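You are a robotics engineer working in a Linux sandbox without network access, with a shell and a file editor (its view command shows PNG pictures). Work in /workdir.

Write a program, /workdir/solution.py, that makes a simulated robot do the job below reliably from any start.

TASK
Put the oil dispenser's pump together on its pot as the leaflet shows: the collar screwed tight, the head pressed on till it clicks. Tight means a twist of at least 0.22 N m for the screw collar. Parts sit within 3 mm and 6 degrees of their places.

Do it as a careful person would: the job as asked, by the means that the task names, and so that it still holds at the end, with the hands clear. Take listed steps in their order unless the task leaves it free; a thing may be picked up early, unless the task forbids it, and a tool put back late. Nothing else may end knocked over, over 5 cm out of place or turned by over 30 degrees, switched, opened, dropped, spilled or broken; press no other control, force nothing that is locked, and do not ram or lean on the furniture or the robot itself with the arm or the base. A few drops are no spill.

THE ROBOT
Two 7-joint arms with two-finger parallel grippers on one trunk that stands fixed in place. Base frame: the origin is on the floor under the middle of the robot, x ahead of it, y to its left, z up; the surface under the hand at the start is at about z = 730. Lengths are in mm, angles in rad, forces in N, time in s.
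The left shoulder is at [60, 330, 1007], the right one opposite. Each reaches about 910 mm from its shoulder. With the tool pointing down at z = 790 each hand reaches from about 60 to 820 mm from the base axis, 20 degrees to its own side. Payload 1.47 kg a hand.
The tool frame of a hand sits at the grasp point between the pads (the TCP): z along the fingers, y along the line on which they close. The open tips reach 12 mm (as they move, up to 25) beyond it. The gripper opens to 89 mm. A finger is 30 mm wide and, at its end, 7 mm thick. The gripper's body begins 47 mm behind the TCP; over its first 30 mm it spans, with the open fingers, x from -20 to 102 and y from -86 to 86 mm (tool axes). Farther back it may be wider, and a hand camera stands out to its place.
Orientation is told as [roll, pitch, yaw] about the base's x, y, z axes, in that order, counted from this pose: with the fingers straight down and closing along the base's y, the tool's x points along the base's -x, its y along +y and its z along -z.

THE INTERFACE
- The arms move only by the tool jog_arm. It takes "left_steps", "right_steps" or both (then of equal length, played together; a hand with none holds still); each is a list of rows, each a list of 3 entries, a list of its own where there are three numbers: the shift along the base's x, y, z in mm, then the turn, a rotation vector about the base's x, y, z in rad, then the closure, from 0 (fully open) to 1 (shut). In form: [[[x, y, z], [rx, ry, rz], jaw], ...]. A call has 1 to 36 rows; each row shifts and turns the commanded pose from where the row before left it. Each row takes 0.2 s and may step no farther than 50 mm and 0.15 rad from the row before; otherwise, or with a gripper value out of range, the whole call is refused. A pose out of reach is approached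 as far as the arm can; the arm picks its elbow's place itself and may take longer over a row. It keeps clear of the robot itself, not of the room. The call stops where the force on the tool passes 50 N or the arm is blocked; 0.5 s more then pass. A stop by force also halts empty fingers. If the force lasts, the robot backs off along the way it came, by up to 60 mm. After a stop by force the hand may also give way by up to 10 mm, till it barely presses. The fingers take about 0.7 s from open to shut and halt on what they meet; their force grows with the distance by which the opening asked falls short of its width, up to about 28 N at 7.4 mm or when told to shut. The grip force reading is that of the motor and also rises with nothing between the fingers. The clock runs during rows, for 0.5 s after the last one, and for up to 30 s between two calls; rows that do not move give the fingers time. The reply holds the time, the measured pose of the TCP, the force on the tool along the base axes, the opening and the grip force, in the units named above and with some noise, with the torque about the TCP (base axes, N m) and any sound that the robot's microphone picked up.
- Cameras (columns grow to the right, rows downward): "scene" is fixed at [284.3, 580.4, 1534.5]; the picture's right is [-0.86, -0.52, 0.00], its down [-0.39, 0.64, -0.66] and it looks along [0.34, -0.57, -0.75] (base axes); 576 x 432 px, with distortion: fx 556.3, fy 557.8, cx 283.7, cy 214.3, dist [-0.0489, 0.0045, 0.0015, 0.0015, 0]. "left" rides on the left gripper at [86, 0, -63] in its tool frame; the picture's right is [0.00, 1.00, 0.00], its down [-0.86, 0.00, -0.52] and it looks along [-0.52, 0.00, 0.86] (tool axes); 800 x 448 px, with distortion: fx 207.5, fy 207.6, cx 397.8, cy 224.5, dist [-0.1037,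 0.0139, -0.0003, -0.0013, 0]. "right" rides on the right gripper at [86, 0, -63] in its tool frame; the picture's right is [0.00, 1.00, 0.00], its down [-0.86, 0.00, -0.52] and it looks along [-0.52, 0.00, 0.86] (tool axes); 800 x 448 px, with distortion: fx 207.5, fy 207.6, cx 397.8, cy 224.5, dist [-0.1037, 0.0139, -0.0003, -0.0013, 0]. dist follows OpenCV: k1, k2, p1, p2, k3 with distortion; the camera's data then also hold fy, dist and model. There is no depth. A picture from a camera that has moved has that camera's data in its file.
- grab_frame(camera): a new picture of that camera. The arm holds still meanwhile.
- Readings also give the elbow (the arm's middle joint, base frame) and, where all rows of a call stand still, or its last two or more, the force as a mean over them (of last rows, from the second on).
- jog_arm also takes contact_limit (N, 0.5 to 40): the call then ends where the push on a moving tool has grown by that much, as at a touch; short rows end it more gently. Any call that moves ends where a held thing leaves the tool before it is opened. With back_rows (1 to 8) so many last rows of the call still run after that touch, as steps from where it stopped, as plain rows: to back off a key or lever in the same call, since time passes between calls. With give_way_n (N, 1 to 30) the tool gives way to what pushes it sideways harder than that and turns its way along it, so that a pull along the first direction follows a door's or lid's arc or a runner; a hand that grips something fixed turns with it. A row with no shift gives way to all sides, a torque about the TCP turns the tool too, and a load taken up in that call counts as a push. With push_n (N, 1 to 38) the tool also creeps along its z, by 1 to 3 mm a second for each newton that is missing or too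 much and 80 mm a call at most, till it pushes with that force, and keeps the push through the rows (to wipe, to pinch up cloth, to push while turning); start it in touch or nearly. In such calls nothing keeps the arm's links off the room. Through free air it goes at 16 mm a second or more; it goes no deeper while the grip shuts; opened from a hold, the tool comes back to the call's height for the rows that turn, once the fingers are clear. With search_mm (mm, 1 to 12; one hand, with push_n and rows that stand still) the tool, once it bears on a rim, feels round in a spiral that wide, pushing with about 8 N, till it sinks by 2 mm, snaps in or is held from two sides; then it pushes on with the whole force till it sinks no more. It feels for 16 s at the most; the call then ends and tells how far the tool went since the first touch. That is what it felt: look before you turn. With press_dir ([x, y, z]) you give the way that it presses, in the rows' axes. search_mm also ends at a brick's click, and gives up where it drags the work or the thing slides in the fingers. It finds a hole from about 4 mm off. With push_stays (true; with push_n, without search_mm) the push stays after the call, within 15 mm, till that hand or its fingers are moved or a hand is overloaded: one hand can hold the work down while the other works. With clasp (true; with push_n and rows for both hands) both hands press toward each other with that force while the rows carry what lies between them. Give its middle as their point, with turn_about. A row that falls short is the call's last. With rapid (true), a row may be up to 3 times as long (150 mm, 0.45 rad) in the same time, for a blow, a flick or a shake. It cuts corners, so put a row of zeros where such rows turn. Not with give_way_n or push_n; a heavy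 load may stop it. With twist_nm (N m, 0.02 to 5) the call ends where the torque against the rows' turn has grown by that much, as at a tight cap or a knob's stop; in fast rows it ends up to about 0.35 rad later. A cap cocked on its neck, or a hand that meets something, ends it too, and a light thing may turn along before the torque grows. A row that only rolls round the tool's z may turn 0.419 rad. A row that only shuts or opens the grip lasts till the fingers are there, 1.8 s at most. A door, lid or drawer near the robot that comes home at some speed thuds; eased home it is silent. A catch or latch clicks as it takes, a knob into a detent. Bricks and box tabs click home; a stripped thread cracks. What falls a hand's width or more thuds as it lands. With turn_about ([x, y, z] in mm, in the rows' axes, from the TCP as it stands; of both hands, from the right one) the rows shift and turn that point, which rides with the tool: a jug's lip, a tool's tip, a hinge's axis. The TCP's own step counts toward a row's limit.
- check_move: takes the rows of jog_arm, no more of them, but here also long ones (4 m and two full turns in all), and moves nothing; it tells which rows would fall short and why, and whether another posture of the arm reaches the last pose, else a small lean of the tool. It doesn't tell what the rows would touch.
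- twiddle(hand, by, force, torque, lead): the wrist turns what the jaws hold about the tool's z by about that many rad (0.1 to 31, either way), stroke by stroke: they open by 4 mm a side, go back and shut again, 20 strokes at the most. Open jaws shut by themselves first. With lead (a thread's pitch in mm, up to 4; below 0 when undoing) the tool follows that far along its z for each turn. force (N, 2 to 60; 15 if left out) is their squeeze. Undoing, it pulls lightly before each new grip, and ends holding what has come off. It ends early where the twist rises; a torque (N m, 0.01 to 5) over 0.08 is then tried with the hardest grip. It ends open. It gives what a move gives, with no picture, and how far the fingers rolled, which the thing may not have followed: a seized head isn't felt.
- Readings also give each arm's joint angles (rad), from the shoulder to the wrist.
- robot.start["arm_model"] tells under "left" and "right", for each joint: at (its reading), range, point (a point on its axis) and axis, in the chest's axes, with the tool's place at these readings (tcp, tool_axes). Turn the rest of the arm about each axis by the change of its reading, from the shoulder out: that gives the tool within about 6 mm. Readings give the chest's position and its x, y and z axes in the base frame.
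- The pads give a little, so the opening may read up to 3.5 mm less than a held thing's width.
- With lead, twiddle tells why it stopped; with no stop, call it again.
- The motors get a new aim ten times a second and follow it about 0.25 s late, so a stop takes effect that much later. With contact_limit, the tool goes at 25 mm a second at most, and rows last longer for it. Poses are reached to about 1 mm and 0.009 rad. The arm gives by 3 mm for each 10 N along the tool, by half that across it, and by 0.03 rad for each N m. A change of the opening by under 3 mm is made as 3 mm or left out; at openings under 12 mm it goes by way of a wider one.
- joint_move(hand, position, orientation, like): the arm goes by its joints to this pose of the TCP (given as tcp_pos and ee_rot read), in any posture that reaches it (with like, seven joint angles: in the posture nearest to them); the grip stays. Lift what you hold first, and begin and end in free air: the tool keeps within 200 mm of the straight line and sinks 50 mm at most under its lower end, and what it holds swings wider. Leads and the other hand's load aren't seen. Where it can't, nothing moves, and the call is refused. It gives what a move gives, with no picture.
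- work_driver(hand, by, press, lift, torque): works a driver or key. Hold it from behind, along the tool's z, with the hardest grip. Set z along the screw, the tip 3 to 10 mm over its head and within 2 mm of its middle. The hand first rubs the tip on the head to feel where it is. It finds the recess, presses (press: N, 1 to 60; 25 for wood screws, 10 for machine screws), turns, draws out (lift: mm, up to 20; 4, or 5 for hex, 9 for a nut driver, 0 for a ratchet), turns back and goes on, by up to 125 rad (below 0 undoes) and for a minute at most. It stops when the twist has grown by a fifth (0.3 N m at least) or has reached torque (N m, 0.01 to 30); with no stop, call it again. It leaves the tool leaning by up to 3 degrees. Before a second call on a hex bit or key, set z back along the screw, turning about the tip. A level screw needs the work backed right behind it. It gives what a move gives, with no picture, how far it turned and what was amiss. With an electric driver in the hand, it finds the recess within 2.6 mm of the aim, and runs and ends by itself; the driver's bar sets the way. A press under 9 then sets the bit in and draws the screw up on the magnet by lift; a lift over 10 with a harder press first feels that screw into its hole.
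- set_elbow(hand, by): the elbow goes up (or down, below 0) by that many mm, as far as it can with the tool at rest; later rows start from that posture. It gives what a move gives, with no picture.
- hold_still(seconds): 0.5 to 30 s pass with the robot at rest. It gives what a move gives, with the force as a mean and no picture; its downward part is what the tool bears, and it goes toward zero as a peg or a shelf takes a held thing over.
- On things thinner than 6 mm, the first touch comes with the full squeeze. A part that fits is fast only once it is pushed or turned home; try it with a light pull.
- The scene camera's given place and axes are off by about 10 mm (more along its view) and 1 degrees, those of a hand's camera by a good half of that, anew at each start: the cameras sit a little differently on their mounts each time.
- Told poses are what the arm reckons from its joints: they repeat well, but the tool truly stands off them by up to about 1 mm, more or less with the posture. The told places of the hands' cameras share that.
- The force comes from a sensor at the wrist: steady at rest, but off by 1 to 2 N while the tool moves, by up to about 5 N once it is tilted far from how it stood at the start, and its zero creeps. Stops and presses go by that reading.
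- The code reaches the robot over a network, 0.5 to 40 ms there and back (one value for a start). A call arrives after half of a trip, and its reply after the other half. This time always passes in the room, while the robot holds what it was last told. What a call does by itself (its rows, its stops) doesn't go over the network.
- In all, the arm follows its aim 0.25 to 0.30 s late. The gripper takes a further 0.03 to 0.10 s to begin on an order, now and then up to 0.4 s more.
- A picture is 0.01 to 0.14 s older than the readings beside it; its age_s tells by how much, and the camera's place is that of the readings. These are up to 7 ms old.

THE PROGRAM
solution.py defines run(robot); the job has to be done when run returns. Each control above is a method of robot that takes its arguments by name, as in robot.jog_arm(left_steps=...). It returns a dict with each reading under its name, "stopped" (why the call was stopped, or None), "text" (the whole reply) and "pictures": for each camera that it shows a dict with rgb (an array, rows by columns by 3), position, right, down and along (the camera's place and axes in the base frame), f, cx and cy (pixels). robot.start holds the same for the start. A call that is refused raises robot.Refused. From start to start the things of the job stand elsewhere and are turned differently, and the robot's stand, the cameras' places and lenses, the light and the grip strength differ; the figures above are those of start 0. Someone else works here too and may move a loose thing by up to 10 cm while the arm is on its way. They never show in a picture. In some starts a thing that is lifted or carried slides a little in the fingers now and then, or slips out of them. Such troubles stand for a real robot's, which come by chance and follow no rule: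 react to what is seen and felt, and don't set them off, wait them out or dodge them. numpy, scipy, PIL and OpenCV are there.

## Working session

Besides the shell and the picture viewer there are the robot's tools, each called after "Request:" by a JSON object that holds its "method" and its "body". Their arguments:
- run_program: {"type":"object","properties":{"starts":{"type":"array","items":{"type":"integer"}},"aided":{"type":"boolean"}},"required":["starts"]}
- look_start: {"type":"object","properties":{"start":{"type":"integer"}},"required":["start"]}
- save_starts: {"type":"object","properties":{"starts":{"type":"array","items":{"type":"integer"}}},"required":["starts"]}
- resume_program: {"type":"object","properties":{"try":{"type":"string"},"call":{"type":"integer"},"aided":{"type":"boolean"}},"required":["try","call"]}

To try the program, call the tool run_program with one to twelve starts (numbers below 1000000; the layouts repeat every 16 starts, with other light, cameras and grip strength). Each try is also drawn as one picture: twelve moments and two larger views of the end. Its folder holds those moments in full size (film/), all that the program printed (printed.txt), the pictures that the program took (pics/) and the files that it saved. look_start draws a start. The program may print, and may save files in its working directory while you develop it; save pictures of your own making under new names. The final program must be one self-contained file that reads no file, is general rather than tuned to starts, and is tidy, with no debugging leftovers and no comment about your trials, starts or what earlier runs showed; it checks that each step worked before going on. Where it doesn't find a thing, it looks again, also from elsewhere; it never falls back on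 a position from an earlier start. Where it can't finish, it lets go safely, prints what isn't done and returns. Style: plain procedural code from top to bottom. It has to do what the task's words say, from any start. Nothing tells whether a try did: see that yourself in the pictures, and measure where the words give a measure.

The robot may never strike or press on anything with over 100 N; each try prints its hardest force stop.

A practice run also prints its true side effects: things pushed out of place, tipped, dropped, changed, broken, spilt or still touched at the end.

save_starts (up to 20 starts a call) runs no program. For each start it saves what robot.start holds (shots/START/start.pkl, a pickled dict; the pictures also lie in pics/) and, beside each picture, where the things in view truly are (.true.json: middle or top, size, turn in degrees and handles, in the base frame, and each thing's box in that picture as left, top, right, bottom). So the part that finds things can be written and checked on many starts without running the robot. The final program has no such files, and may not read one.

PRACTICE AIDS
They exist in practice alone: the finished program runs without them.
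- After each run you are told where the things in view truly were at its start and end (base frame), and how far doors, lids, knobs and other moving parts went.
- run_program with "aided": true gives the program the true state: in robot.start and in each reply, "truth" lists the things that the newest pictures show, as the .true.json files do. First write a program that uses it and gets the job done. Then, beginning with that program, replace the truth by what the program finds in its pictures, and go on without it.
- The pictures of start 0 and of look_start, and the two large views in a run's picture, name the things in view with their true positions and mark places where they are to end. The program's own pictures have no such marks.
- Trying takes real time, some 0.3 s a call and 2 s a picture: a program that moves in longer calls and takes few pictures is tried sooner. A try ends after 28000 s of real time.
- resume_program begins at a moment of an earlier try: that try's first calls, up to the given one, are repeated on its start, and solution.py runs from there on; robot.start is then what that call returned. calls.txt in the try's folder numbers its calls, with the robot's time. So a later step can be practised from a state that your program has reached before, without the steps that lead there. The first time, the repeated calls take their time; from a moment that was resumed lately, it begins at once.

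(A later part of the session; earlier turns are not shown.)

```bash
cd /workdir && cat shapes.py
```

```text
from vision import *

NEUTRAL = (0.17, -0.05)
MAP = table_grid(4, (300, -540), (920, 470)) + TABLE * UP
RADIUS = {"pot": 68, "seal": 21, "barrel": 20, "ball": 7, "spring": 9, "plunger": 9.5, "collar": 26, "head": 15}
HEIGHT = {"pot": 108, "seal": 12, "barrel": 111, "ball": 14, "spring": 50, "plunger": 75, "collar": 36, "head": 26}
SOLIDS = {"seal": [(20.8, 8, 12), (15, 0, 8)], "barrel": [(20, 96, 99), (12.2, 0, 111)], "ball": [(6, 3, 13)],
          "spring": [(9, 0, 50)], "plunger": [(9.5, 0, 14), (6, 14, 63), (4, 63, 75)],
          "collar": [(26, 0, 20), (24.5, 20, 32), (16, 32, 36)], "head": [(15, 0, 26)]}
RINGS = {"seal": [(12.7, 0), (12.7, 12)], "barrel": [(9.9, 111)], "collar": [(22, 0), (6.5, 36)], "head": [(4, 0)]}
GREY = ("barrel", "ball", "spring", "collar")
SPOUT = np.array([(x, 0, 19) for x in range(14, 66, 2)] + [(66, 0, z) for z in (17, 15, 13)], float)


def silhouette(solids, layer):
    edges = [("side", radius, (low + 1, high - 1), layer) for radius, low, high in solids if high - low > 3]
    return edges + [("rim", radius, z, layer) for radius, *ends in solids for z in set(ends)]


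def turned(solids, layer, *more):
    return {"solids": solids, "edges": silhouette(solids, layer) + list(more)}


SHAPES = {
    "pot": {"solids": [(20, 90, 108)], "edges": [("ring", 66.1, 86.3, "grey"), ("ring", 15.2, 108, "dark")]},
    "lid": {"solids": [(28, 90, 190)], "edges": [("ring", 66.1, 86.3, "grey")]},
    "nib": {"solids": [(3.7, 63, 74.5), (5.9, 0, 63)],
            "edges": [("side", 5.9, (42, 62), "grey"), ("side", 3.7, (66, 73), "grey"), ("rim", 3.7, 74.5, "grey")]},
    "seal": turned([(20.7, 8.2, 11.7)], "red"),
    "barrel": turned([(20, 99, 99), (12.2, 99, 110.6)], "grey", ("ring", 9.7, 110.6, "dark")),
    "ball": {"solids": [], "edges": [("ball", 4.9, 7.9, "grey")]},
    "spring": turned([(8.8, 3, 50.5)], "grey"),
    "plunger": {"solids": [(3.7, 63, 74.5), (5.9, 0, 63)],
                "edges": [("side", 5.9, (22, 62), "grey"), ("side", 3.7, (66, 73), "grey"), ("rim", 3.7, 74.5, "grey")]},
    "collar": turned([(25.9, 0.7, 20), (24.5, 20, 32), (16, 32, 36)], "dark", ("ring", 6.35, 36, "dark")),
    "head": turned([(14.4, 4, 24.7)], "green"),
}
HUE, SPOT, SEEN = 0, 1, 2
LOOKS = {
    "pot": (NEUTRAL, [(55, 90, 90, HUE, 1), (82, 86, 86, HUE, -1)]),
    "seal": ((-0.27, 0.33), [(17, 12, 12, HUE, 1), (27, 10, 10, HUE, -1), (2, 6, 6, HUE, -0.7)]),
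    "barrel": (NEUTRAL, [(16, 99, 99, HUE, 0.5), (5, 111, 111, SPOT, 0.6), (16, 99, 99, SPOT, -0.6), (27, 99, 105, HUE, -0.3)]),
    "ball": (NEUTRAL, [(1.5, 8, 8, HUE, 1), (12, 7, 7, HUE, -1.7)]),
    "spring": ((0.14, -0.04), [(5, 8, 46, HUE, 1.2), (16, 2, 50, HUE, -1.7)]),
    "plunger": ((0.42, -0.17), [(2, 32, 72, HUE, 1), (14, 36, 76, HUE, -1)]),
    "collar": (NEUTRAL, [(20, 8, 32, HUE, 1), (34, 2, 32, HUE, -1)]),
    "head": ((0.25, -0.35), [(10, 14, 25, HUE, 1), (22, 4, 25, HUE, -1)]),
}


def hues(picture):
    red, green, blue = cv2.GaussianBlur(tones(picture), (0, 0), 0.8).transpose(2, 0, 1) + 0.04
    return (blue - red) / (blue + red), (red - green) / (red + green), green


def layered(picture, *layers):
    """An 8-bit image of these layers, blank on the gripper, with a last layer that tells where the room is seen."""
    return (255 * np.clip(np.dstack(layers + (picture["free"],)), 0, 1) * picture["free"][..., None]).astype(np.uint8)


def likeness(picture, hue):
    """Per pixel: how near it is to this hue, how dark beside its neighbours, and whether the room is seen."""
    cool, warm, light = hues(picture)
    match = 1.25 - 1.4 * np.hypot(cool - hue[0], warm - hue[1]) / np.hypot(*hue)
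    spot = 2.5 * (1 - light / cv2.GaussianBlur(light, (0, 0), 9))
    return layered(picture, match, spot)


def probe_scores(pictures, maps, spots, probes):
    """For each spot, the weighted likeness at rings of probes round it, averaged over the views."""
    angle = np.linspace(0, 2 * np.pi, 10, endpoint=False)
    score = np.zeros(len(spots))
    for radius, low, high, layer, share in probes:
        total, count = np.zeros(len(spots)), np.full(len(spots), 0.3)
        for picture, image in zip(pictures, maps):
            eye = viewpoint(picture)[0]
            toward = eye - spots - high * UP
            distance = np.linalg.norm(toward, axis=1)
            near = np.flatnonzero((distance < 480) & (toward[:, 2] > 0.42 * distance))
            facing = np.arctan2(toward[near, 1], toward[near, 0])[:, None] + angle
            rise = np.broadcast_to(low + (high - low) * (1 - np.cos(angle)) / 2, facing.shape)
            points = spots[near, None] + np.stack([radius * np.cos(facing), radius * np.sin(facing), rise], -1)
            values = sample(image, project(picture, points)).mean(1) / 255
            weight = (250 / distance[near]) ** 2
            if "pot" in STATE["places"]:
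                foot = STATE["places"]["pot"]
                weight *= ~blocked([(68, 0, 88)], eye - foot, spots[near] + 0.5 * (low + high) * UP - foot, 1)
            total[near] += weight * values[:, layer]
            count[near] += weight * values[:, SEEN]
        score += share * total / count
    return score


def candidates(name, pictures, spots, most=4):
    hue, probes = LOOKS[name]
    maps = [likeness(picture, hue) for picture in pictures]
    spots = spots[probe_scores(pictures, maps, spots, probes[:1]) > 0.3 * probes[0][4]]
    score = probe_scores(pictures, maps, spots, probes)
    found = []
    while len(found) < most and len(spots):
        best = np.argmax(score)
        found.append((spots[best], score[best]))
        far = np.linalg.norm(spots - spots[best], axis=1) > 25
        spots, score = spots[far], score[far]
    return found


def mean_over_views(pictures, images, points, weights=None):
    """Mean of the images at the points over the views that see them, and how much was seen."""
    total, count = 0.0, 0.0
    for number, (picture, image) in enumerate(zip(pictures, images)):
        pixels = project(picture, points)
        weight = sample(picture["free"], pixels) * (1.0 if weights is None else weights[number])
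        total, count = total + weight * sample(image.astype(np.float32), pixels), count + weight
    return total / (count + 1e-6), count


def spout_angle(pictures, foot):
    angle = np.radians(np.arange(360))
    points = foot + 20 * UP + np.arange(24, 56, 4)[:, None, None] * unit(angle)
    images = [likeness(picture, LOOKS["head"][0])[..., HUE] for picture in pictures]
    weights = [np.linalg.norm(viewpoint(picture)[0] - foot) ** -3 * 1e7 for picture in pictures]
    green = mean_over_views(pictures, images, points, weights)[0].mean(0)
    best = np.argmax(ndimage.gaussian_filter1d(green, 3, mode="wrap"))
    near = np.arange(-9, 10)
    share = np.maximum(green[(best + near) % 360] - 0.3 * green[best], 0) + 1e-6
    return np.radians(best + near @ share / share.sum())


def label_angle(pictures):
    """Where the middle of the label's green band is on the pot's wall; None if it isn't seen."""
    degrees = np.arange(360)
    outward = unit(np.radians(degrees))
    points = STATE["places"]["pot"] + 67 * outward + np.array([52, 56, 60])[:, None, None] * UP
    toward = [viewpoint(picture)[0] - points for picture in pictures]
    weights = [np.maximum(200 * (way * outward).sum(2) / (way * way).sum(2) - 0.06, 0) ** 2 for way in toward]
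    green, seen = mean_over_views(pictures, [-hues(picture)[1] for picture in pictures], points, weights)
    green, seen = green.mean(0), np.minimum(seen.min(0), 0.02)
    band = np.interp(np.abs((degrees + 180) % 360 - 180), [26, 30, 36.5, 39.5], [0.08, 0.16, 0.16, 0.0])
    gain = [(seen * (green ** 2 - (green - np.roll(band, turn)) ** 2)).sum() for turn in degrees]
    return np.radians(np.argmax(gain)) if max(gain) > 0.001 else None


def skin(name):
    """Points just under a part's surface and points just outside it, in its own axes."""
    points = np.random.default_rng(0).uniform((-32, -32, -6), (76, 32, HEIGHT[name] + 6), (60000, 3))
    radial, height = np.hypot(points[:, 0], points[:, 1]), points[:, 2]
    gap = np.min([np.max([radial - radius, low - height, height - high], 0) for radius, low, high in SOLIDS[name]], 0)
    if name == "seal":
        gap = np.maximum(gap, 12.5 - radial)
    if name == "head":
        gap = np.minimum(gap, cKDTree(SPOUT).query(points)[0] - 4)
    return points[(gap > -3) & (gap < -0.5)][:400], points[(gap > 1.5) & (gap < 5)][:500]


def body(name):
    return STATE["places"][name] + skin(name)[0] @ STATE["turns"][name].T


def footprint(name, margin):
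    if name == "pot":
        return apart(MAP, STATE["places"]["pot"]) < RADIUS["pot"] + margin
    return ndimage.binary_fill_holes(cKDTree(body(name)[:, :2]).query(MAP[..., :2], distance_upper_bound=99)[0] < margin + 1)


def height_map(pictures):
    """Top of all that is neither bare table nor a known part, carved out of the views."""
    maps = []
    for picture in pictures:
        cool, warm, light = hues(picture)
        bare = cv2.erode(np.clip((0.085 - np.hypot(cool, 1.5 * warm)) / 0.03, 0, 1), np.ones((3, 3)))
        white = (np.hypot(cool - NEUTRAL[0], warm - NEUTRAL[1]) < 0.07) & (light > 0.7)
        brown = (cool < -0.04) & (warm > 0.04) & (warm < 0.2)
        maps.append(layered(picture, bare, white, brown))

    def shares(points):
        total, pot = np.zeros((len(points), 4)), STATE["places"]["pot"]
        for picture, image in zip(pictures, maps):
            eye = viewpoint(picture)[0]
            seen = (np.linalg.norm(points - eye, axis=1) < 480) & ~blocked([(70, 0, 88)], eye - pot, points - pot, 1)
            total += sample(image, project(picture, points)) * seen[:, None] / 255
        return np.vstack([total[:, :3].T / (total[:, 3] + 0.01), total[:, 3] > 0.5])

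    bare, white, brown, seen = shares(MAP.reshape(-1, 3) + 4 * UP).reshape((4,) + MAP.shape[:2])
    taken = (bare < 0.25) & (seen > 0)
    cells = ndimage.binary_dilation(taken, iterations=2)
    height = 10.0 * taken
    for level in np.arange(12, 130, 8):
        above = shares(MAP[cells] + level * UP)
        filled = above[0] + above[1] * (white[cells] < 0.4) < 0.25
        height[cells] = np.where(filled & (above[3] > 0), level + 6, height[cells])
    for name in STATE["places"]:
        height[footprint(name, 8 + 0.15 * HEIGHT[name])] = 0
    block = np.zeros_like(taken)
    block[taken] = shares(MAP[taken] + 25 * UP)[2] > 0.5
    block = ndimage.binary_fill_holes(ndimage.binary_closing(block & (brown > 0.4), np.ones((3, 3))))
    block = ndimage.binary_opening(block, np.ones((4, 4)))
    if "plunger" in STATE["places"] and STATE["places"]["plunger"][2] > TABLE + 3:
        block &= apart(MAP, STATE["places"]["plunger"]) < 115
    height[ndimage.binary_dilation(block, iterations=7)] = 0
    height[ndimage.binary_dilation(block)] = 27
    board = ndimage.binary_opening(ndimage.binary_fill_holes(taken & (brown < 0.4)), np.ones((9, 25)))
    slope = 8.4 * ndimage.distance_transform_edt(board) + 8
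    return np.where(ndimage.binary_dilation(board, iterations=4), slope * ndimage.binary_dilation(board), height)


# ---------------------------------------------------------------- parts that have moved, fallen or slid

def carve(name, pictures, points):
    """How well all views agree that each point has the part's hue. The pot's lid shares the hue of grey parts."""
    images = [likeness(picture, LOOKS[name][0]) for picture in pictures]
    images = [cv2.GaussianBlur(image, (0, 0), 1.5) if name == "spring" else image for image in images]
    pot, agreement = STATE["places"]["pot"], []
    for piece in np.array_split(points.reshape(-1, 3), 12):
        total, count = 0.3 * np.log(0.1), 0.3
        for picture, image in zip(pictures, images):
            eye, values = viewpoint(picture)[0], sample(image, project(picture, piece)) / 255
            hidden = blocked([(69, 0, 89)], eye - pot, piece - pot, np.inf if name in GREY else 1)
            distance = np.linalg.norm(piece - eye, axis=1)
            weight = values[:, SEEN] * (distance < 450) * ~hidden * 200 / distance
            total, count = total + weight * np.log(values[:, HUE] / (values[:, SEEN] + 1e-3) + 0.1), count + weight
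        agreement.append(np.exp(total / count))
    return np.concatenate(agreement).reshape(points.shape[:-1])


def blobs(name, pictures, before):
    """Spots that have a part's hue in these pictures but not in those from before, the likeliest first."""
    points = MAP[:, :, None] + np.array([7, 14, 22, 34, 50, 98])[:, None] * UP
    now, then = [carve(name, views, points) for views in (pictures, before)]
    volume, spots = ndimage.gaussian_filter(now - ndimage.maximum_filter(then, (3, 3, 1)), (0.8, 0.8, 0)), []
    for other in STATE["places"]:
        if other != "pot":
            volume[footprint(other, 6)] = 0
    while len(spots) < 3 and volume.max() > 0.08:
        spots.append(points.reshape(-1, 3)[np.argmax(volume)])
        note("blob", name, spots[-1], volume.max())
        volume[apart(MAP, spots[-1]) < 25 + HEIGHT[name] / 2] = 0
    return spots


def fill_volume(name, pictures, spot, known, ground):
    """Sixty resting poses (score, foot, axes) that fill what the views carve out round spot, above the known heights."""
    reach = int(HEIGHT[name] / 2) + 60
    low = np.array([spot[0] - reach, spot[1] - reach, TABLE + 1])
    grid = low + 2.0 * np.indices((reach, reach, int(spot[2] - TABLE + reach) // 2), np.float32).transpose(1, 2, 3, 0)
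    volume = carve(name, pictures, grid) * np.where(grid[..., 2] < TABLE + under(known, grid[:, :, :1]), 0.3, 1)
    inside, outside = skin(name)
    middle = inside.mean(0)
    points = np.vstack([inside, outside]) - middle
    weights = np.r_[np.full(len(inside), 1 / len(inside)), np.full(len(outside), -1 / len(outside))]
    random, turns, centres = np.random.default_rng(0), Rotation.create_group("I"), np.tile(spot, (60, 1))
    parents, fresh = np.arange(60).repeat(12), (np.arange(720) % 12 > 0)[:, None]
    for spread in np.geomspace(1, 0.04, 40):
        centres = centres[parents] + fresh * random.normal(0, (4 + HEIGHT[name] / 10) * spread, (720, 3))
        turns = Rotation.from_rotvec(fresh * random.normal(0, 0.4 * spread, (720, 3))) * turns[parents]
        placed = centres[:, None] + points @ turns.as_matrix().transpose(0, 2, 1)
        scores = ndimage.map_coordinates(volume, ((placed - low) / 2).transpose(2, 0, 1), order=1, cval=0.1) @ weights
        rise = placed[:, :len(inside), 2] - TABLE - 0.8
        scores -= 0.03 * np.maximum(-rise.min(1), 0) + 0.015 * np.clip((rise - under(ground, placed[:, :len(inside)])).min(1), 0, 20)
        fittest = 12 * np.arange(60) + scores.reshape(60, 12).argmax(1)
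        centres, turns, scores = centres[fittest], turns[fittest], scores[fittest]
    return list(zip(scores, centres - turns.apply(middle), turns.as_matrix()))


def under(heights, points):
    return ndimage.map_coordinates(heights, np.moveaxis(points - MAP[0, 0], -1, 0)[:2] / 4, order=0)


def edge_matches(name, picture, field, foot, turn):
    """Points a little to either side of a part's visible edges, the edges' ways, and how well the picture agrees."""
    circles = [(radius, z) for radius, *ends in SOLIDS[name] for z in ends] + RINGS.get(name, [])
    shape = {"solids": SOLIDS[name], "edges": [edge for edge in silhouette(SOLIDS[name], "grey") if edge[0] == "side"]}
    if name == "spring":
        shape, circles = {"solids": [], "edges": []}, [(8.5, z) for z in np.linspace(0.5, 49.5, 9)]
    shape["edges"] += [("ring", radius, z, "grey") for radius, z in circles]
    points, normal, _ = outline(shape, (viewpoint(picture)[0] - foot) @ turn)
    tries = points[:, None] + np.linspace(-1.5, 1.5, 13)[:, None] * normal[:, None]
    pixels = project(picture, foot + tries @ turn.T)
    across, down = (pixels[:, -1] - pixels[:, 0]).T
    ways = unit(2 * np.arctan2(down, across))[:, :2]
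    return tries, ways, (sample(field, pixels) * ways[:, None]).sum(2)


def edge_field(picture):
    """Per pixel the doubled direction of its edge, scaled so that all clear edges count alike."""
    light = np.log(cv2.GaussianBlur(tones(picture), (0, 0), 0.9) + 0.15) @ [[0.33, 1.5, -1], [0.33, -1.5, 0], [0.33, 0, 1]]
    down, across = np.gradient(light, axis=(0, 1))
    power = cv2.dilate((across ** 2 + down ** 2).sum(2), np.ones((5, 5))) + 0.001
    field = np.dstack([(across ** 2 - down ** 2).sum(2), 2 * (across * down).sum(2)])
    return (field * (room_mask(picture, 1) / power)[..., None]).astype(np.float32)


def from_tool(picture):
    return dict(picture, tcp=np.zeros(3), axes=np.eye(3))


def learn_marks(name, picture):
    """Points on the held part where this picture shows edges, and the edges' directions."""
    shape = turned(SOLIDS[name], "grey", *[("ring", radius, z, "grey") for radius, z in RINGS.get(name, [])])
    if name == "spring":
        shape = {"solids": [], "edges": [("ring", 8.5, z, "grey") for z in np.linspace(0.5, 49.5, 9)]}
    view, axes = from_tool(picture), tool_axes(0, STATE["slant"])
    points, normal, _ = outline(shape, axes @ (viewpoint(view)[0] - STATE["held"]))
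    tries = points[:, None] + np.linspace(-1.5, 1.5, 13)[:, None] * normal[:, None]
    pixels = project(view, STATE["held"] + tries @ axes)
    across, down = (pixels[:, -1] - pixels[:, 0]).T
    ways = unit(2 * np.arctan2(down, across))[:, :2]
    match = (sample(edge_field(picture), pixels) * ways[:, None]).sum(2)
    clear = match.max(1) > 0.4
    weights = np.where(clear, 1, 0.3)
    return tries[np.arange(len(tries)), np.where(clear, match.argmax(1), 6)], ways * weights[:, None] / weights.sum()


def track_marks(picture, arm):
    """The held part's foot and slant, turned about a point arm up its axis; None if it sits as it did."""
    (points, ways), field, view = STATE["marks"], edge_field(picture), from_tool(picture)
    slides = np.stack(np.meshgrid(np.arange(-8.0, 9), 0, np.arange(-10.0, 17)), -1).reshape(-1, 3)
    pivot, fits = STATE["held"] + arm * tool_axes(0, STATE["slant"])[2], []
    for turn in np.arange(-int(0.45 * arm), int(0.45 * arm) + 1) / arm:
        axes = tool_axes(0, STATE["slant"] + turn)
        feet = pivot + slides - arm * axes[2]
        scores = (sample(field, project(view, feet[:, None] + points @ axes)) * ways).sum((1, 2))
        scores -= np.abs(slides) @ (0.004, 0, 0.001) + 0.08 * abs(turn)
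        fits.append((scores.max(), STATE["slant"] + turn, feet[np.argmax(scores)]))
    score, slant, foot = max(fits, key=lambda fit: fit[0])
    before = (sample(field, project(view, STATE["held"] + points @ tool_axes(0, STATE["slant"]))) * ways).sum()
    note("track", foot - STATE["held"], np.degrees(slant - STATE["slant"]), score, before)
    return (foot, slant) if score > before + 0.09 else None
```

```bash
cd /workdir && sed -n 1,400p main.py
```

```text
from shapes import *

# ---------------------------------------------------------------- looking

ORDER = ("seal", "barrel", "ball", "spring", "plunger", "collar", "head")
WIDTH = {"seal": 41.4, "barrel": 24.4, "ball": 14, "spring": 18, "plunger": 12, "collar": 52, "head": 30}
GRIP = {"seal": 6.5, "barrel": 101, "ball": 1.5, "spring": 39, "plunger": 52, "collar": 8, "head": 5}
MOUTH = {"seal": 108, "barrel": 112, "ball": 128, "spring": 128, "plunger": 128, "collar": 171, "head": 171}
SEAT = {"seal": 100, "barrel": 17, "plunger": 96, "collar": 96, "head": 160}
TOP = {"seal": 120, "barrel": 128, "ball": 128, "spring": 128, "plunger": 171, "collar": 171, "head": 195}
STAND = {"plunger": 6.0}
CRUISE = 960.0
SURVEY = ((400, 300), (530, 300), (660, 300), (660, 100), (530, 100), (400, 100))
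ROUND_POT = ((0.4, 960, -70, 60), (0.4, 900, -30, -50), (1.7, 900, -30, 0), (1.7, 980, -70, 40),
             (3.1, 980, -70, -50), (3.1, 900, -30, 0), (4.6, 900, -30, 0), (4.6, 980, -70, -40))


def snap(hand):
    picture = STATE["robot"].grab_frame(camera=hand)["pictures"][hand]
    return develop(register(picture, hand, reading(hand, "tcp_pos"), reading(hand, "opening")), held_bodies())


def held_bodies():
    if STATE["held"] is None:
        return []
    name = STATE["loose"][0]
    ring = (RADIUS[name] + 3) * unit(np.linspace(0, 2 * np.pi, 16))
    ends = np.vstack([ring + height * UP for height in (-3, HEIGHT[name] + 3)])
    return [STATE["held"] + ends @ tool_axes(0, STATE["slant"])]


def at_height(point, height):
    return np.array([point[0], point[1], height], float)


def hand_for(point):
    return "left" if point[1] > 0 else "right"


def travel(hand, point, yaw, lean=0.0, height=CRUISE):
    """Go up to a clear height, across, and straight to point."""
    start, yaw0, lean0 = tool_pose(hand)
    legs = [(at_height(start, height), yaw0, lean0)] * int(start[2] < height - 3)
    legs += [(at_height(point, height), yaw, lean)] * int(point[2] < height - 3) + [(point, yaw, lean)]
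    for leg in legs:
        if not move(hand, *leg) and STATE["reply"]["stopped"]:
            raise RuntimeError("the %s arm was stopped (%s)" % (hand, STATE["reply"]["stopped"]))


def park(hand):
    point = np.array([330.0, 380.0 * SIDE[hand], 1050.0])
    if np.linalg.norm(reading(hand, "tcp_pos") - point) > 20:
        travel(hand, point, twisted(hand, point, LEAST_TWIST))


def use(hand):
    park("left" if hand == "right" else "right")
    STATE["hand"] = hand


def survey(hand):
    use(hand)
    pictures = []
    for x, y in SURVEY:
        point = np.array([x, SIDE[hand] * y, 945.0])
        travel(hand, point, twisted(hand, point, max(0.25, -SIDE[hand] * bearing(hand, point))), height=945)
        pictures.append(snap(hand))
    return pictures


def standing(name, pictures):
    """The two best matches on the table for an upright part, with their scores."""
    spots = table_grid(6 if name == "pot" else 3).reshape(-1, 3) + (TABLE + STAND.get(name, 0)) * UP
    if name != "pot":
        spots = spots[apart(spots, STATE["places"]["pot"]) > RADIUS["pot"]]
    found = candidates(name, pictures, spots, 2)
    note("find", name, found)
    return found


def find(name, pictures):
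    return next((spot for spot, score in standing(name, pictures) if score > 0.5), None)


def best_near(name, pictures, foot, reach):
    """The best match for an upright part within reach of foot, and its score."""
    spots = foot + table_grid(1, (-reach, -reach), (reach + 1, reach + 1)).reshape(-1, 3)
    return (candidates(name, pictures, spots, 1) + [(foot, 0.0)])[0]


def support_in(shape, picture, foot):
    return fit_outline(shape, [picture], foot, freedom=np.zeros(5), reaches=(2,))[2]


def calibrate(hand, pot):
    """Learn how this hand's camera sits, and the table's level, from views all round the pot; None if it fails."""
    use(hand)
    pictures, toward = [], bearing(hand, pot)
    for twist, height, outward, aside in ROUND_POT:
        point = at_height(pot + outward * unit(toward) + aside * unit(toward + np.pi / 2), height)
        travel(hand, point, twisted(hand, point, twist), height=900)
        pictures.append(snap(hand))
    pot, _, support = fit_outline(SHAPES["pot"], pictures, pot, freedom=(20, 20, 5, 0.005, 0.005),
                                  reaches=(30, 24, 16, 12, 8, 5, 3, 2, 2), hand=hand)
    each = [support_in(SHAPES["pot"], picture, pot) for picture in pictures]
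    note("calibrated", hand, pot, support, each, STATE["mount"][hand], true="pot")
    if support > 0.7 and min(each) > 0.35:
        STATE["places"]["pot"], STATE["level"][hand] = pot, pot[2]
        return pictures
    STATE["mount"][hand] = np.zeros(6)
    return None


def note_standing(name, pictures, foot):
    near = sorted(pictures, key=lambda picture: np.linalg.norm(viewpoint(picture)[0] - foot))[:5]
    foot = fit_outline(SHAPES["lid" if name == "pot" else name], near, foot, reaches=(8, 5, 3, 2))[0]
    STATE["places"][name] = foot
    STATE["turns"][name] = Rotation.from_rotvec(UP * (spout_angle(pictures, foot) if name == "head" else 0)).as_matrix()
    note("mapped", name, foot, true=name)


def map_parts(names, pictures):
    """Note where the pot and these parts stand; a part that isn't made out keeps the place it had."""
    for name in ["pot"] + names:
        foot = find(name, pictures)
        if foot is not None:
            note_standing(name, pictures, foot)
        elif name == "pot":
            raise RuntimeError("the pot was not found")


def get_to_know_table():
    for _ in range(4):
        pictures = []
        for hand in SIDE:
            views = survey(hand)
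            STATE["wood"][hand] = wood_colour(views)
            pictures += [develop(picture) for picture in views]
        pot = find("pot", pictures)
        for hand in ("right", "left"):
            if pot is not None and hand not in STATE["level"]:
                pictures += calibrate(hand, pot) or []
                pot = STATE["places"]["pot"] if hand in STATE["level"] else None
        if pot is not None:
            map_parts(STATE["loose"], [develop(picture) for picture in pictures])
            STATE["heights"] = height_map(pictures)
            STATE["first"] = pictures[:2 * len(SURVEY)], STATE["heights"]
            return
    raise RuntimeError("the pot was not found")


def skyline(name, heights):
    """A height map with the pot and all parts but this one added."""
    for other in STATE["places"]:
        if other != name:
            heights = np.maximum(heights, (88 if other == "pot" else body(other)[:, 2].max() - TABLE) * footprint(other, 2))
    return np.where(apart(MAP, STATE["places"]["pot"]) < (21 if name == "seal" else 28), MOUTH[name], heights)


def obstacles(name, centre):
    """Points on the sides and tops of all that stands round a part."""
    heights, distance = skyline(name, STATE["heights"]), apart(MAP, centre)
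    edge = (ndimage.minimum_filter(heights, 3) < heights) & (distance < 240)
    points = [(MAP + (heights - drop)[..., None] * UP)[(edge | (distance < 60 - drop)) & (heights > drop)] for drop in (0, 30, 60, 90)]
    return np.vstack(points + [centre - 500 * UP])


def gripper_boxes(width):
    """The gripper as boxes that reach up without end: x from, x to, half width, lowest point (tool axes)."""
    half, tip = width / 2, tip_reach(width)
    return np.array([(-15, 15, half + 10, tip), (-17, 17, half + 28, tip - 30), (-17, 17, half + 42, tip - 45),
                     (-20, 45, 50, -47), (45, 104, 25, -45), (-45, 110, 90, -75)])


def clearance(points, tcp, axes, width):
    x, y, z = ((points - tcp) @ axes).T[..., None]
    low, high, half, tip = gripper_boxes(width).T
    gaps = np.stack([np.maximum(low - x, x - high), np.abs(y) - half, z - tip])
    return (np.linalg.norm(np.maximum(gaps, 0), axis=0) + np.minimum(gaps.max(0), 0)).min()


def look_from(hand, name, point, yaw, height):
    """A picture from over point, from this height over the table or as much higher as the hand needs."""
    point = np.array([min(point[0], 720), point[1], TABLE + height])
    yaw, points = nearest_yaw(hand, point, yaw), obstacles(name, point)
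    while point[2] < CRUISE and clearance(points, point, tool_axes(yaw, 0), reading(hand, "opening")) < 20:
        point[2] += 10
    travel(hand, point, yaw)
    return snap(hand)


def all_round(hand, spot, away):
    """Six places and yaws from which the camera faces spot, beginning near the wrist's present twist."""
    twists = np.linspace(0.6, 5.7, 6)[::1 if reading(hand, "joint angles")[6] < 0 else -1]
    return [(spot - away * unit(yaw), yaw) for yaw in twisted(hand, spot, twists)]


def orbit(name, spot):
    """Pictures of a spot from all round and from straight above."""
    hand = hand_for(spot)
    use(hand)
    views = all_round(hand, spot, 50)
    views.append((spot + CAMERA_PLACE[0] * unit(views[-1][1]), views[-1][1]))
    return [look_from(hand, name, *view, max(HEIGHT[name], 50) + 45) for view in views]


def locate(name):
    """Look for a part that has been moved, set down or dropped, however it lies; false if it is nowhere."""
    STATE["places"].pop(name, None)
    pictures = survey("left") + survey("right")
    map_parts(STATE["loose"][1:], pictures)
    upright = [spot for spot, score in standing(name, pictures) if score > 0.35]
    spots, poses = upright[:1] + blobs(name, pictures, STATE["first"][0]) + upright[1:], []
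    if STATE["left at"] is not None:
        spots.append(at_height(STATE["left at"], TABLE + HEIGHT[name] / 2))
    for number, spot in enumerate(spots):
        if any(apart(spot, other) < 25 + HEIGHT[name] / 3 for other in spots[:number]):
            continue
        views = orbit(name, spot)
        foot, score = best_near(name, views, at_height(spot, TABLE + STAND.get(name, 0)), 20)
        note("standing?", name, foot, score, true=name)
        if name in ("barrel", "ball", "spring", "plunger") and score > 0.6:
            note_standing(name, views, foot)
            break
        poses.append(find_pose(name, views, spot, skyline(name, STATE["first"][1])))
        note("pose", name, poses[-1][0], poses[-1][1], poses[-1][2][:, 2], poses[-1][2][:, 0], true=name)
    else:
        score, foot, turn = max(poses, key=lambda pose: pose[0], default=(0, None, None))
        if score < 0.17:
            return False
        if name == "ball":
            foot, turn = foot + 8 * (turn[:, 2] - UP), np.eye(3)
        STATE["places"][name], STATE["turns"][name] = foot, turn
    STATE["heights"] = height_map(pictures)
    if name == "plunger" and STATE["heights"][footprint(name, 0)].max() < 20 and is_upright(name):
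        STATE["places"][name][2] = TABLE
    return True


def is_upright(name):
    return STATE["turns"][name][2, 2] > 0.975 and STATE["places"][name][2] < TABLE + STAND.get(name, 0) + 8


def measure(name, pictures, foot):
    """The place of an upright part that is expected near foot; the newest picture has to show it there."""
    fits = [fit_outline(SHAPES[name], pictures, start, freedom=(5, 5, 0.3, 0, 0), reaches=(4, 2.5, 2))
            for start in (foot, best_near(name, pictures, foot, 7)[0])]
    foot, _, support = max(fits, key=lambda fit: fit[2])
    note("measure", name, foot, "support %.2f" % support, best_near(name, pictures[-1:], foot, 2)[1], true=name)
    if best_near(name, pictures[-1:], foot, 2)[1] < 0.25:
        raise RuntimeError("the %s is not where it was" % name)
    return foot


# ---------------------------------------------------------------- picking up and setting down

def grip_point(name, foot, axes):
    """Where the TCP holds an upright part: the fingers' lowest corners stay over the table and the barrel's flange."""
    slant = abs(axes[2, 0])
    rise = max(GRIP[name], (GRIP[name] if name in ("barrel", "ball") else 2) + 15 * slant)
    point = foot + rise * UP - tip_reach(WIDTH[name]) * axes[:, 2]
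    return point + (7 * np.sign(axes[2, 0]) * axes[:, 0] if name == "ball" and slant > 0.05 else 0)


def head_turn():
    """How far the head has to be turned from where it stands for its spout to be over the label."""
    spout = STATE["turns"]["head"][:, 0]
    return None if STATE["label"] is None else STATE["label"] - np.arctan2(spout[1], spout[0])


def yaw_at_pot(hand, name, picked_yaw):
    pot = STATE["places"]["pot"]
    if name == "head" and head_turn() is not None:
        return nearest_yaw(hand, pot, picked_yaw + head_turn())
    return twisted(hand, pot, LEAST_TWIST + 0.1)


def hands_at(point):
    return [hand for hand in SIDE if SIDE[hand] * point[1] > -170]


def plan_grip(name):
    """The hand, yaw and lean that reach both an upright part and the pot and leave the gripper the most room."""
    foot, pot, plans = STATE["places"][name], STATE["places"]["pot"], []
    points = obstacles(name, foot)
    for hand, lean, twist in product(hands_at(foot), (0.0, 0.09, 0.17, 0.26), np.linspace(LEAST_TWIST, 2 * np.pi - LEAST_TWIST, 40)):
        yaw = twisted(hand, foot, twist)
        axes, pot_yaw = tool_axes(yaw, lean), yaw_at_pot(hand, name, yaw)
        tcp = grip_point(name, foot, axes)
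        over = grip_point(name, pot + (MOUTH[name] + 10) * UP, tool_axes(pot_yaw, lean))
        span = max(stretch(hand, tcp + 60 * UP, yaw, lean), stretch(hand, over, pot_yaw, lean))
        if span > LONGEST_STRETCH or name == "head" and abs(axes[:, 1] @ STATE["turns"][name][:, 0]) > 0.5:
            continue
        room = clearance(points, tcp, axes, WIDTH[name] + 14)
        worth = min(room, 10) + 0.2 * min(room, 25) - 25 * lean - 0.2 * twist - 0.06 * max(span - 590, 0)
        if name == "head" and head_turn() is not None:
            worth -= 4 * (abs(wrap(pot_yaw - yaw - head_turn())) > 0.01)
        plans.append((worth, hand, yaw, lean, room, span))
    note("plan", name, max(plans, default=None))
    return max(plans)[1:4] if plans else None


def settle(hand, offset, target):
    """Bring the point at this offset in the tool's axes to target, going by the measured pose."""
    for _ in range(3):
        tcp, axes = tool_frame(hand)
        gap = target - tcp - axes @ offset
        if np.linalg.norm(gap * (1, 1, 0.5)) < 0.4:
            break
        shift(hand, gap)


def holds(hand):
    return -4.5 < reading(hand, "opening") - STATE["width"] < 3.5


def grasp(hand, name, point, way_in, width):
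    """Go the last way to point, close on the part there and learn how it looks in the hand."""
    settle(hand, np.zeros(3), point - way_in)
    if not shift(hand, way_in, step=3, contact_limit=4) and reading(hand, "tcp_pos")[2] > point[2] + 2:
        shift(hand, -way_in / 2)
        raise RuntimeError("something is in the way to the %s" % name)
    settle(hand, np.zeros(3), point)
    set_jaws(hand, 0)
    STATE["width"] = width
    if not holds(hand):
        set_jaws(hand, width + 14)
        raise RuntimeError("the fingers missed the %s" % name)
    tcp, axes = tool_frame(hand)
    along = STATE["turns"][name][:, 2] @ axes
    STATE["held"], STATE["slant"] = (STATE["places"][name] - tcp) @ axes * (1, 0, 1), np.arctan2(-along[0], -along[2])
    STATE["marks"] = learn_marks(name, snap(hand))
    note("gripped", name, STATE["held"], STATE["slant"], hand=hand, held=name)
    shift(hand, 50 * UP, step=10)


def pick_up(name, hand, yaw, lean):
    """Measure an upright part from both sides and from ever nearer, and take it."""
    axes, foot = tool_axes(yaw, lean), STATE["places"][name]
    foot = at_height(foot, STATE["level"][hand] + STAND.get(name, 0) * (foot[2] > TABLE + 3))
    use(hand)
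    pictures = [look_from(hand, name, foot + aside * axes[:, 1], yaw, 160) for aside in (-70, 70)]
    set_jaws(hand, WIDTH[name] + 14)
    travel(hand, at_height(grip_point(name, foot, axes), CRUISE), yaw, lean)
    clear = HEIGHT[name] - GRIP[name] + 14
    for rise in (clear + 45, clear, None):
        pictures.append(snap(hand))
        foot = STATE["places"][name] = measure(name, pictures, foot)
        point = grip_point(name, foot, axes)
        if rise and not move(hand, point + rise * UP, yaw, lean, step=20, contact_limit=8):
            raise RuntimeError("something is in the way to the %s" % name)
    STATE["turns"][name] = Rotation.from_rotvec(UP * (spout_angle(pictures, foot) if name == "head" else 0)).as_matrix()
    grasp(hand, name, point, -clear * UP, WIDTH[name])


def resting_lean(name, slant):
    """The lean that sets a held part down upright or, failing that, on its side; and what that leaves to do."""
    leans = np.linspace(-1.25, 0.45, 171)
    tilt = np.abs(wrap(slant - leans))
    cost = tilt + (name != "seal") * 3 * np.abs(np.sin(2 * tilt))
    return leans[np.argmin(cost)], cost.min()


def lowest(points, lean):
    """How far under the TCP the lowest of these points in the tool's axes lies."""
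    return -(points @ tool_axes(0, lean)[2]).min()


def gripper_corners(width):
    boxes = gripper_boxes(width)
    return np.array([(x, 0, box[3]) for box in boxes for x in box[:2]])


def plan_rescue(name):
    """A grip across a part in any pose, from which it can be set down upright or nearer to that."""
    foot, turn, plans = STATE["places"][name], STATE["turns"][name], []
    own, along = body(name), turn[:, 2]
    points = obstacles(name, own.mean(0))
    yaws = np.arctan2(along[1], along[0]) + np.linspace(0, 2 * np.pi, 24, endpoint=False)
    for hand, yaw, lean in product(hands_at(foot), yaws, (-0.3, 0.0, 0.2, 0.35, 0.45, 0.55)):
        axes = tool_axes(yaw, lean)
        if abs(axes[:, 1] @ along) > 0.12 or abs(wrap(nearest_yaw(hand, foot, yaw) - yaw)) > 0.01:
            continue
        rest, undone = resting_lean(name, np.arctan2(-along @ axes[:, 0], -along @ axes[:, 2]))
        for radius, low, high in [solid for solid in SOLIDS[name] if solid[2] - solid[1] > 3]:
            tip, corners, line = tip_reach(2 * radius), gripper_corners(2 * radius), np.arange(low, high + 0.1)
            for station, across, deep in product(line[::max(2, len(line) // 10)], (-10, 0, 10), (2, 5, 9)):
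                tcp = foot + station * along - axes @ (across, 0, tip - deep)
                span = stretch(hand, tcp + 60 * UP, yaw, lean)
                if tcp[2] - lowest(corners, lean) < STATE["level"][hand] + 1.5 or span > LONGEST_STRETCH:
                    continue
                x, _, z = ((foot + line[:, None] * along - tcp) @ axes).T
                local = (own - tcp) @ axes
                outside = own[(np.abs(local[:, 1] - (foot - tcp) @ axes[:, 1]) > radius + 0.5) | (local[:, 2] < -25)]
                room = clearance(np.vstack([points, outside]), tcp, axes, 2 * radius + 14) - 0.7 * (len(outside) > 0)
                contact = np.sum((np.abs(x) < 14.5) & (z < tip - 1) & (z > tip - 25))
                fall = max(lowest(corners, rest) + 3 - lowest(local, rest), 0)
                lever = np.linalg.norm(own.mean(0) - foot - station * along)
                worth = 3 * min(room, 2) + 0.4 * min(room, 8) + 1.5 * min(contact, 5) + 0.4 * min(contact, 20)
                worth -= 20 * undone + 0.3 * fall + 0.05 * lever + 2 * abs(lean) + 0.03 * max(span - 560, 0)
```

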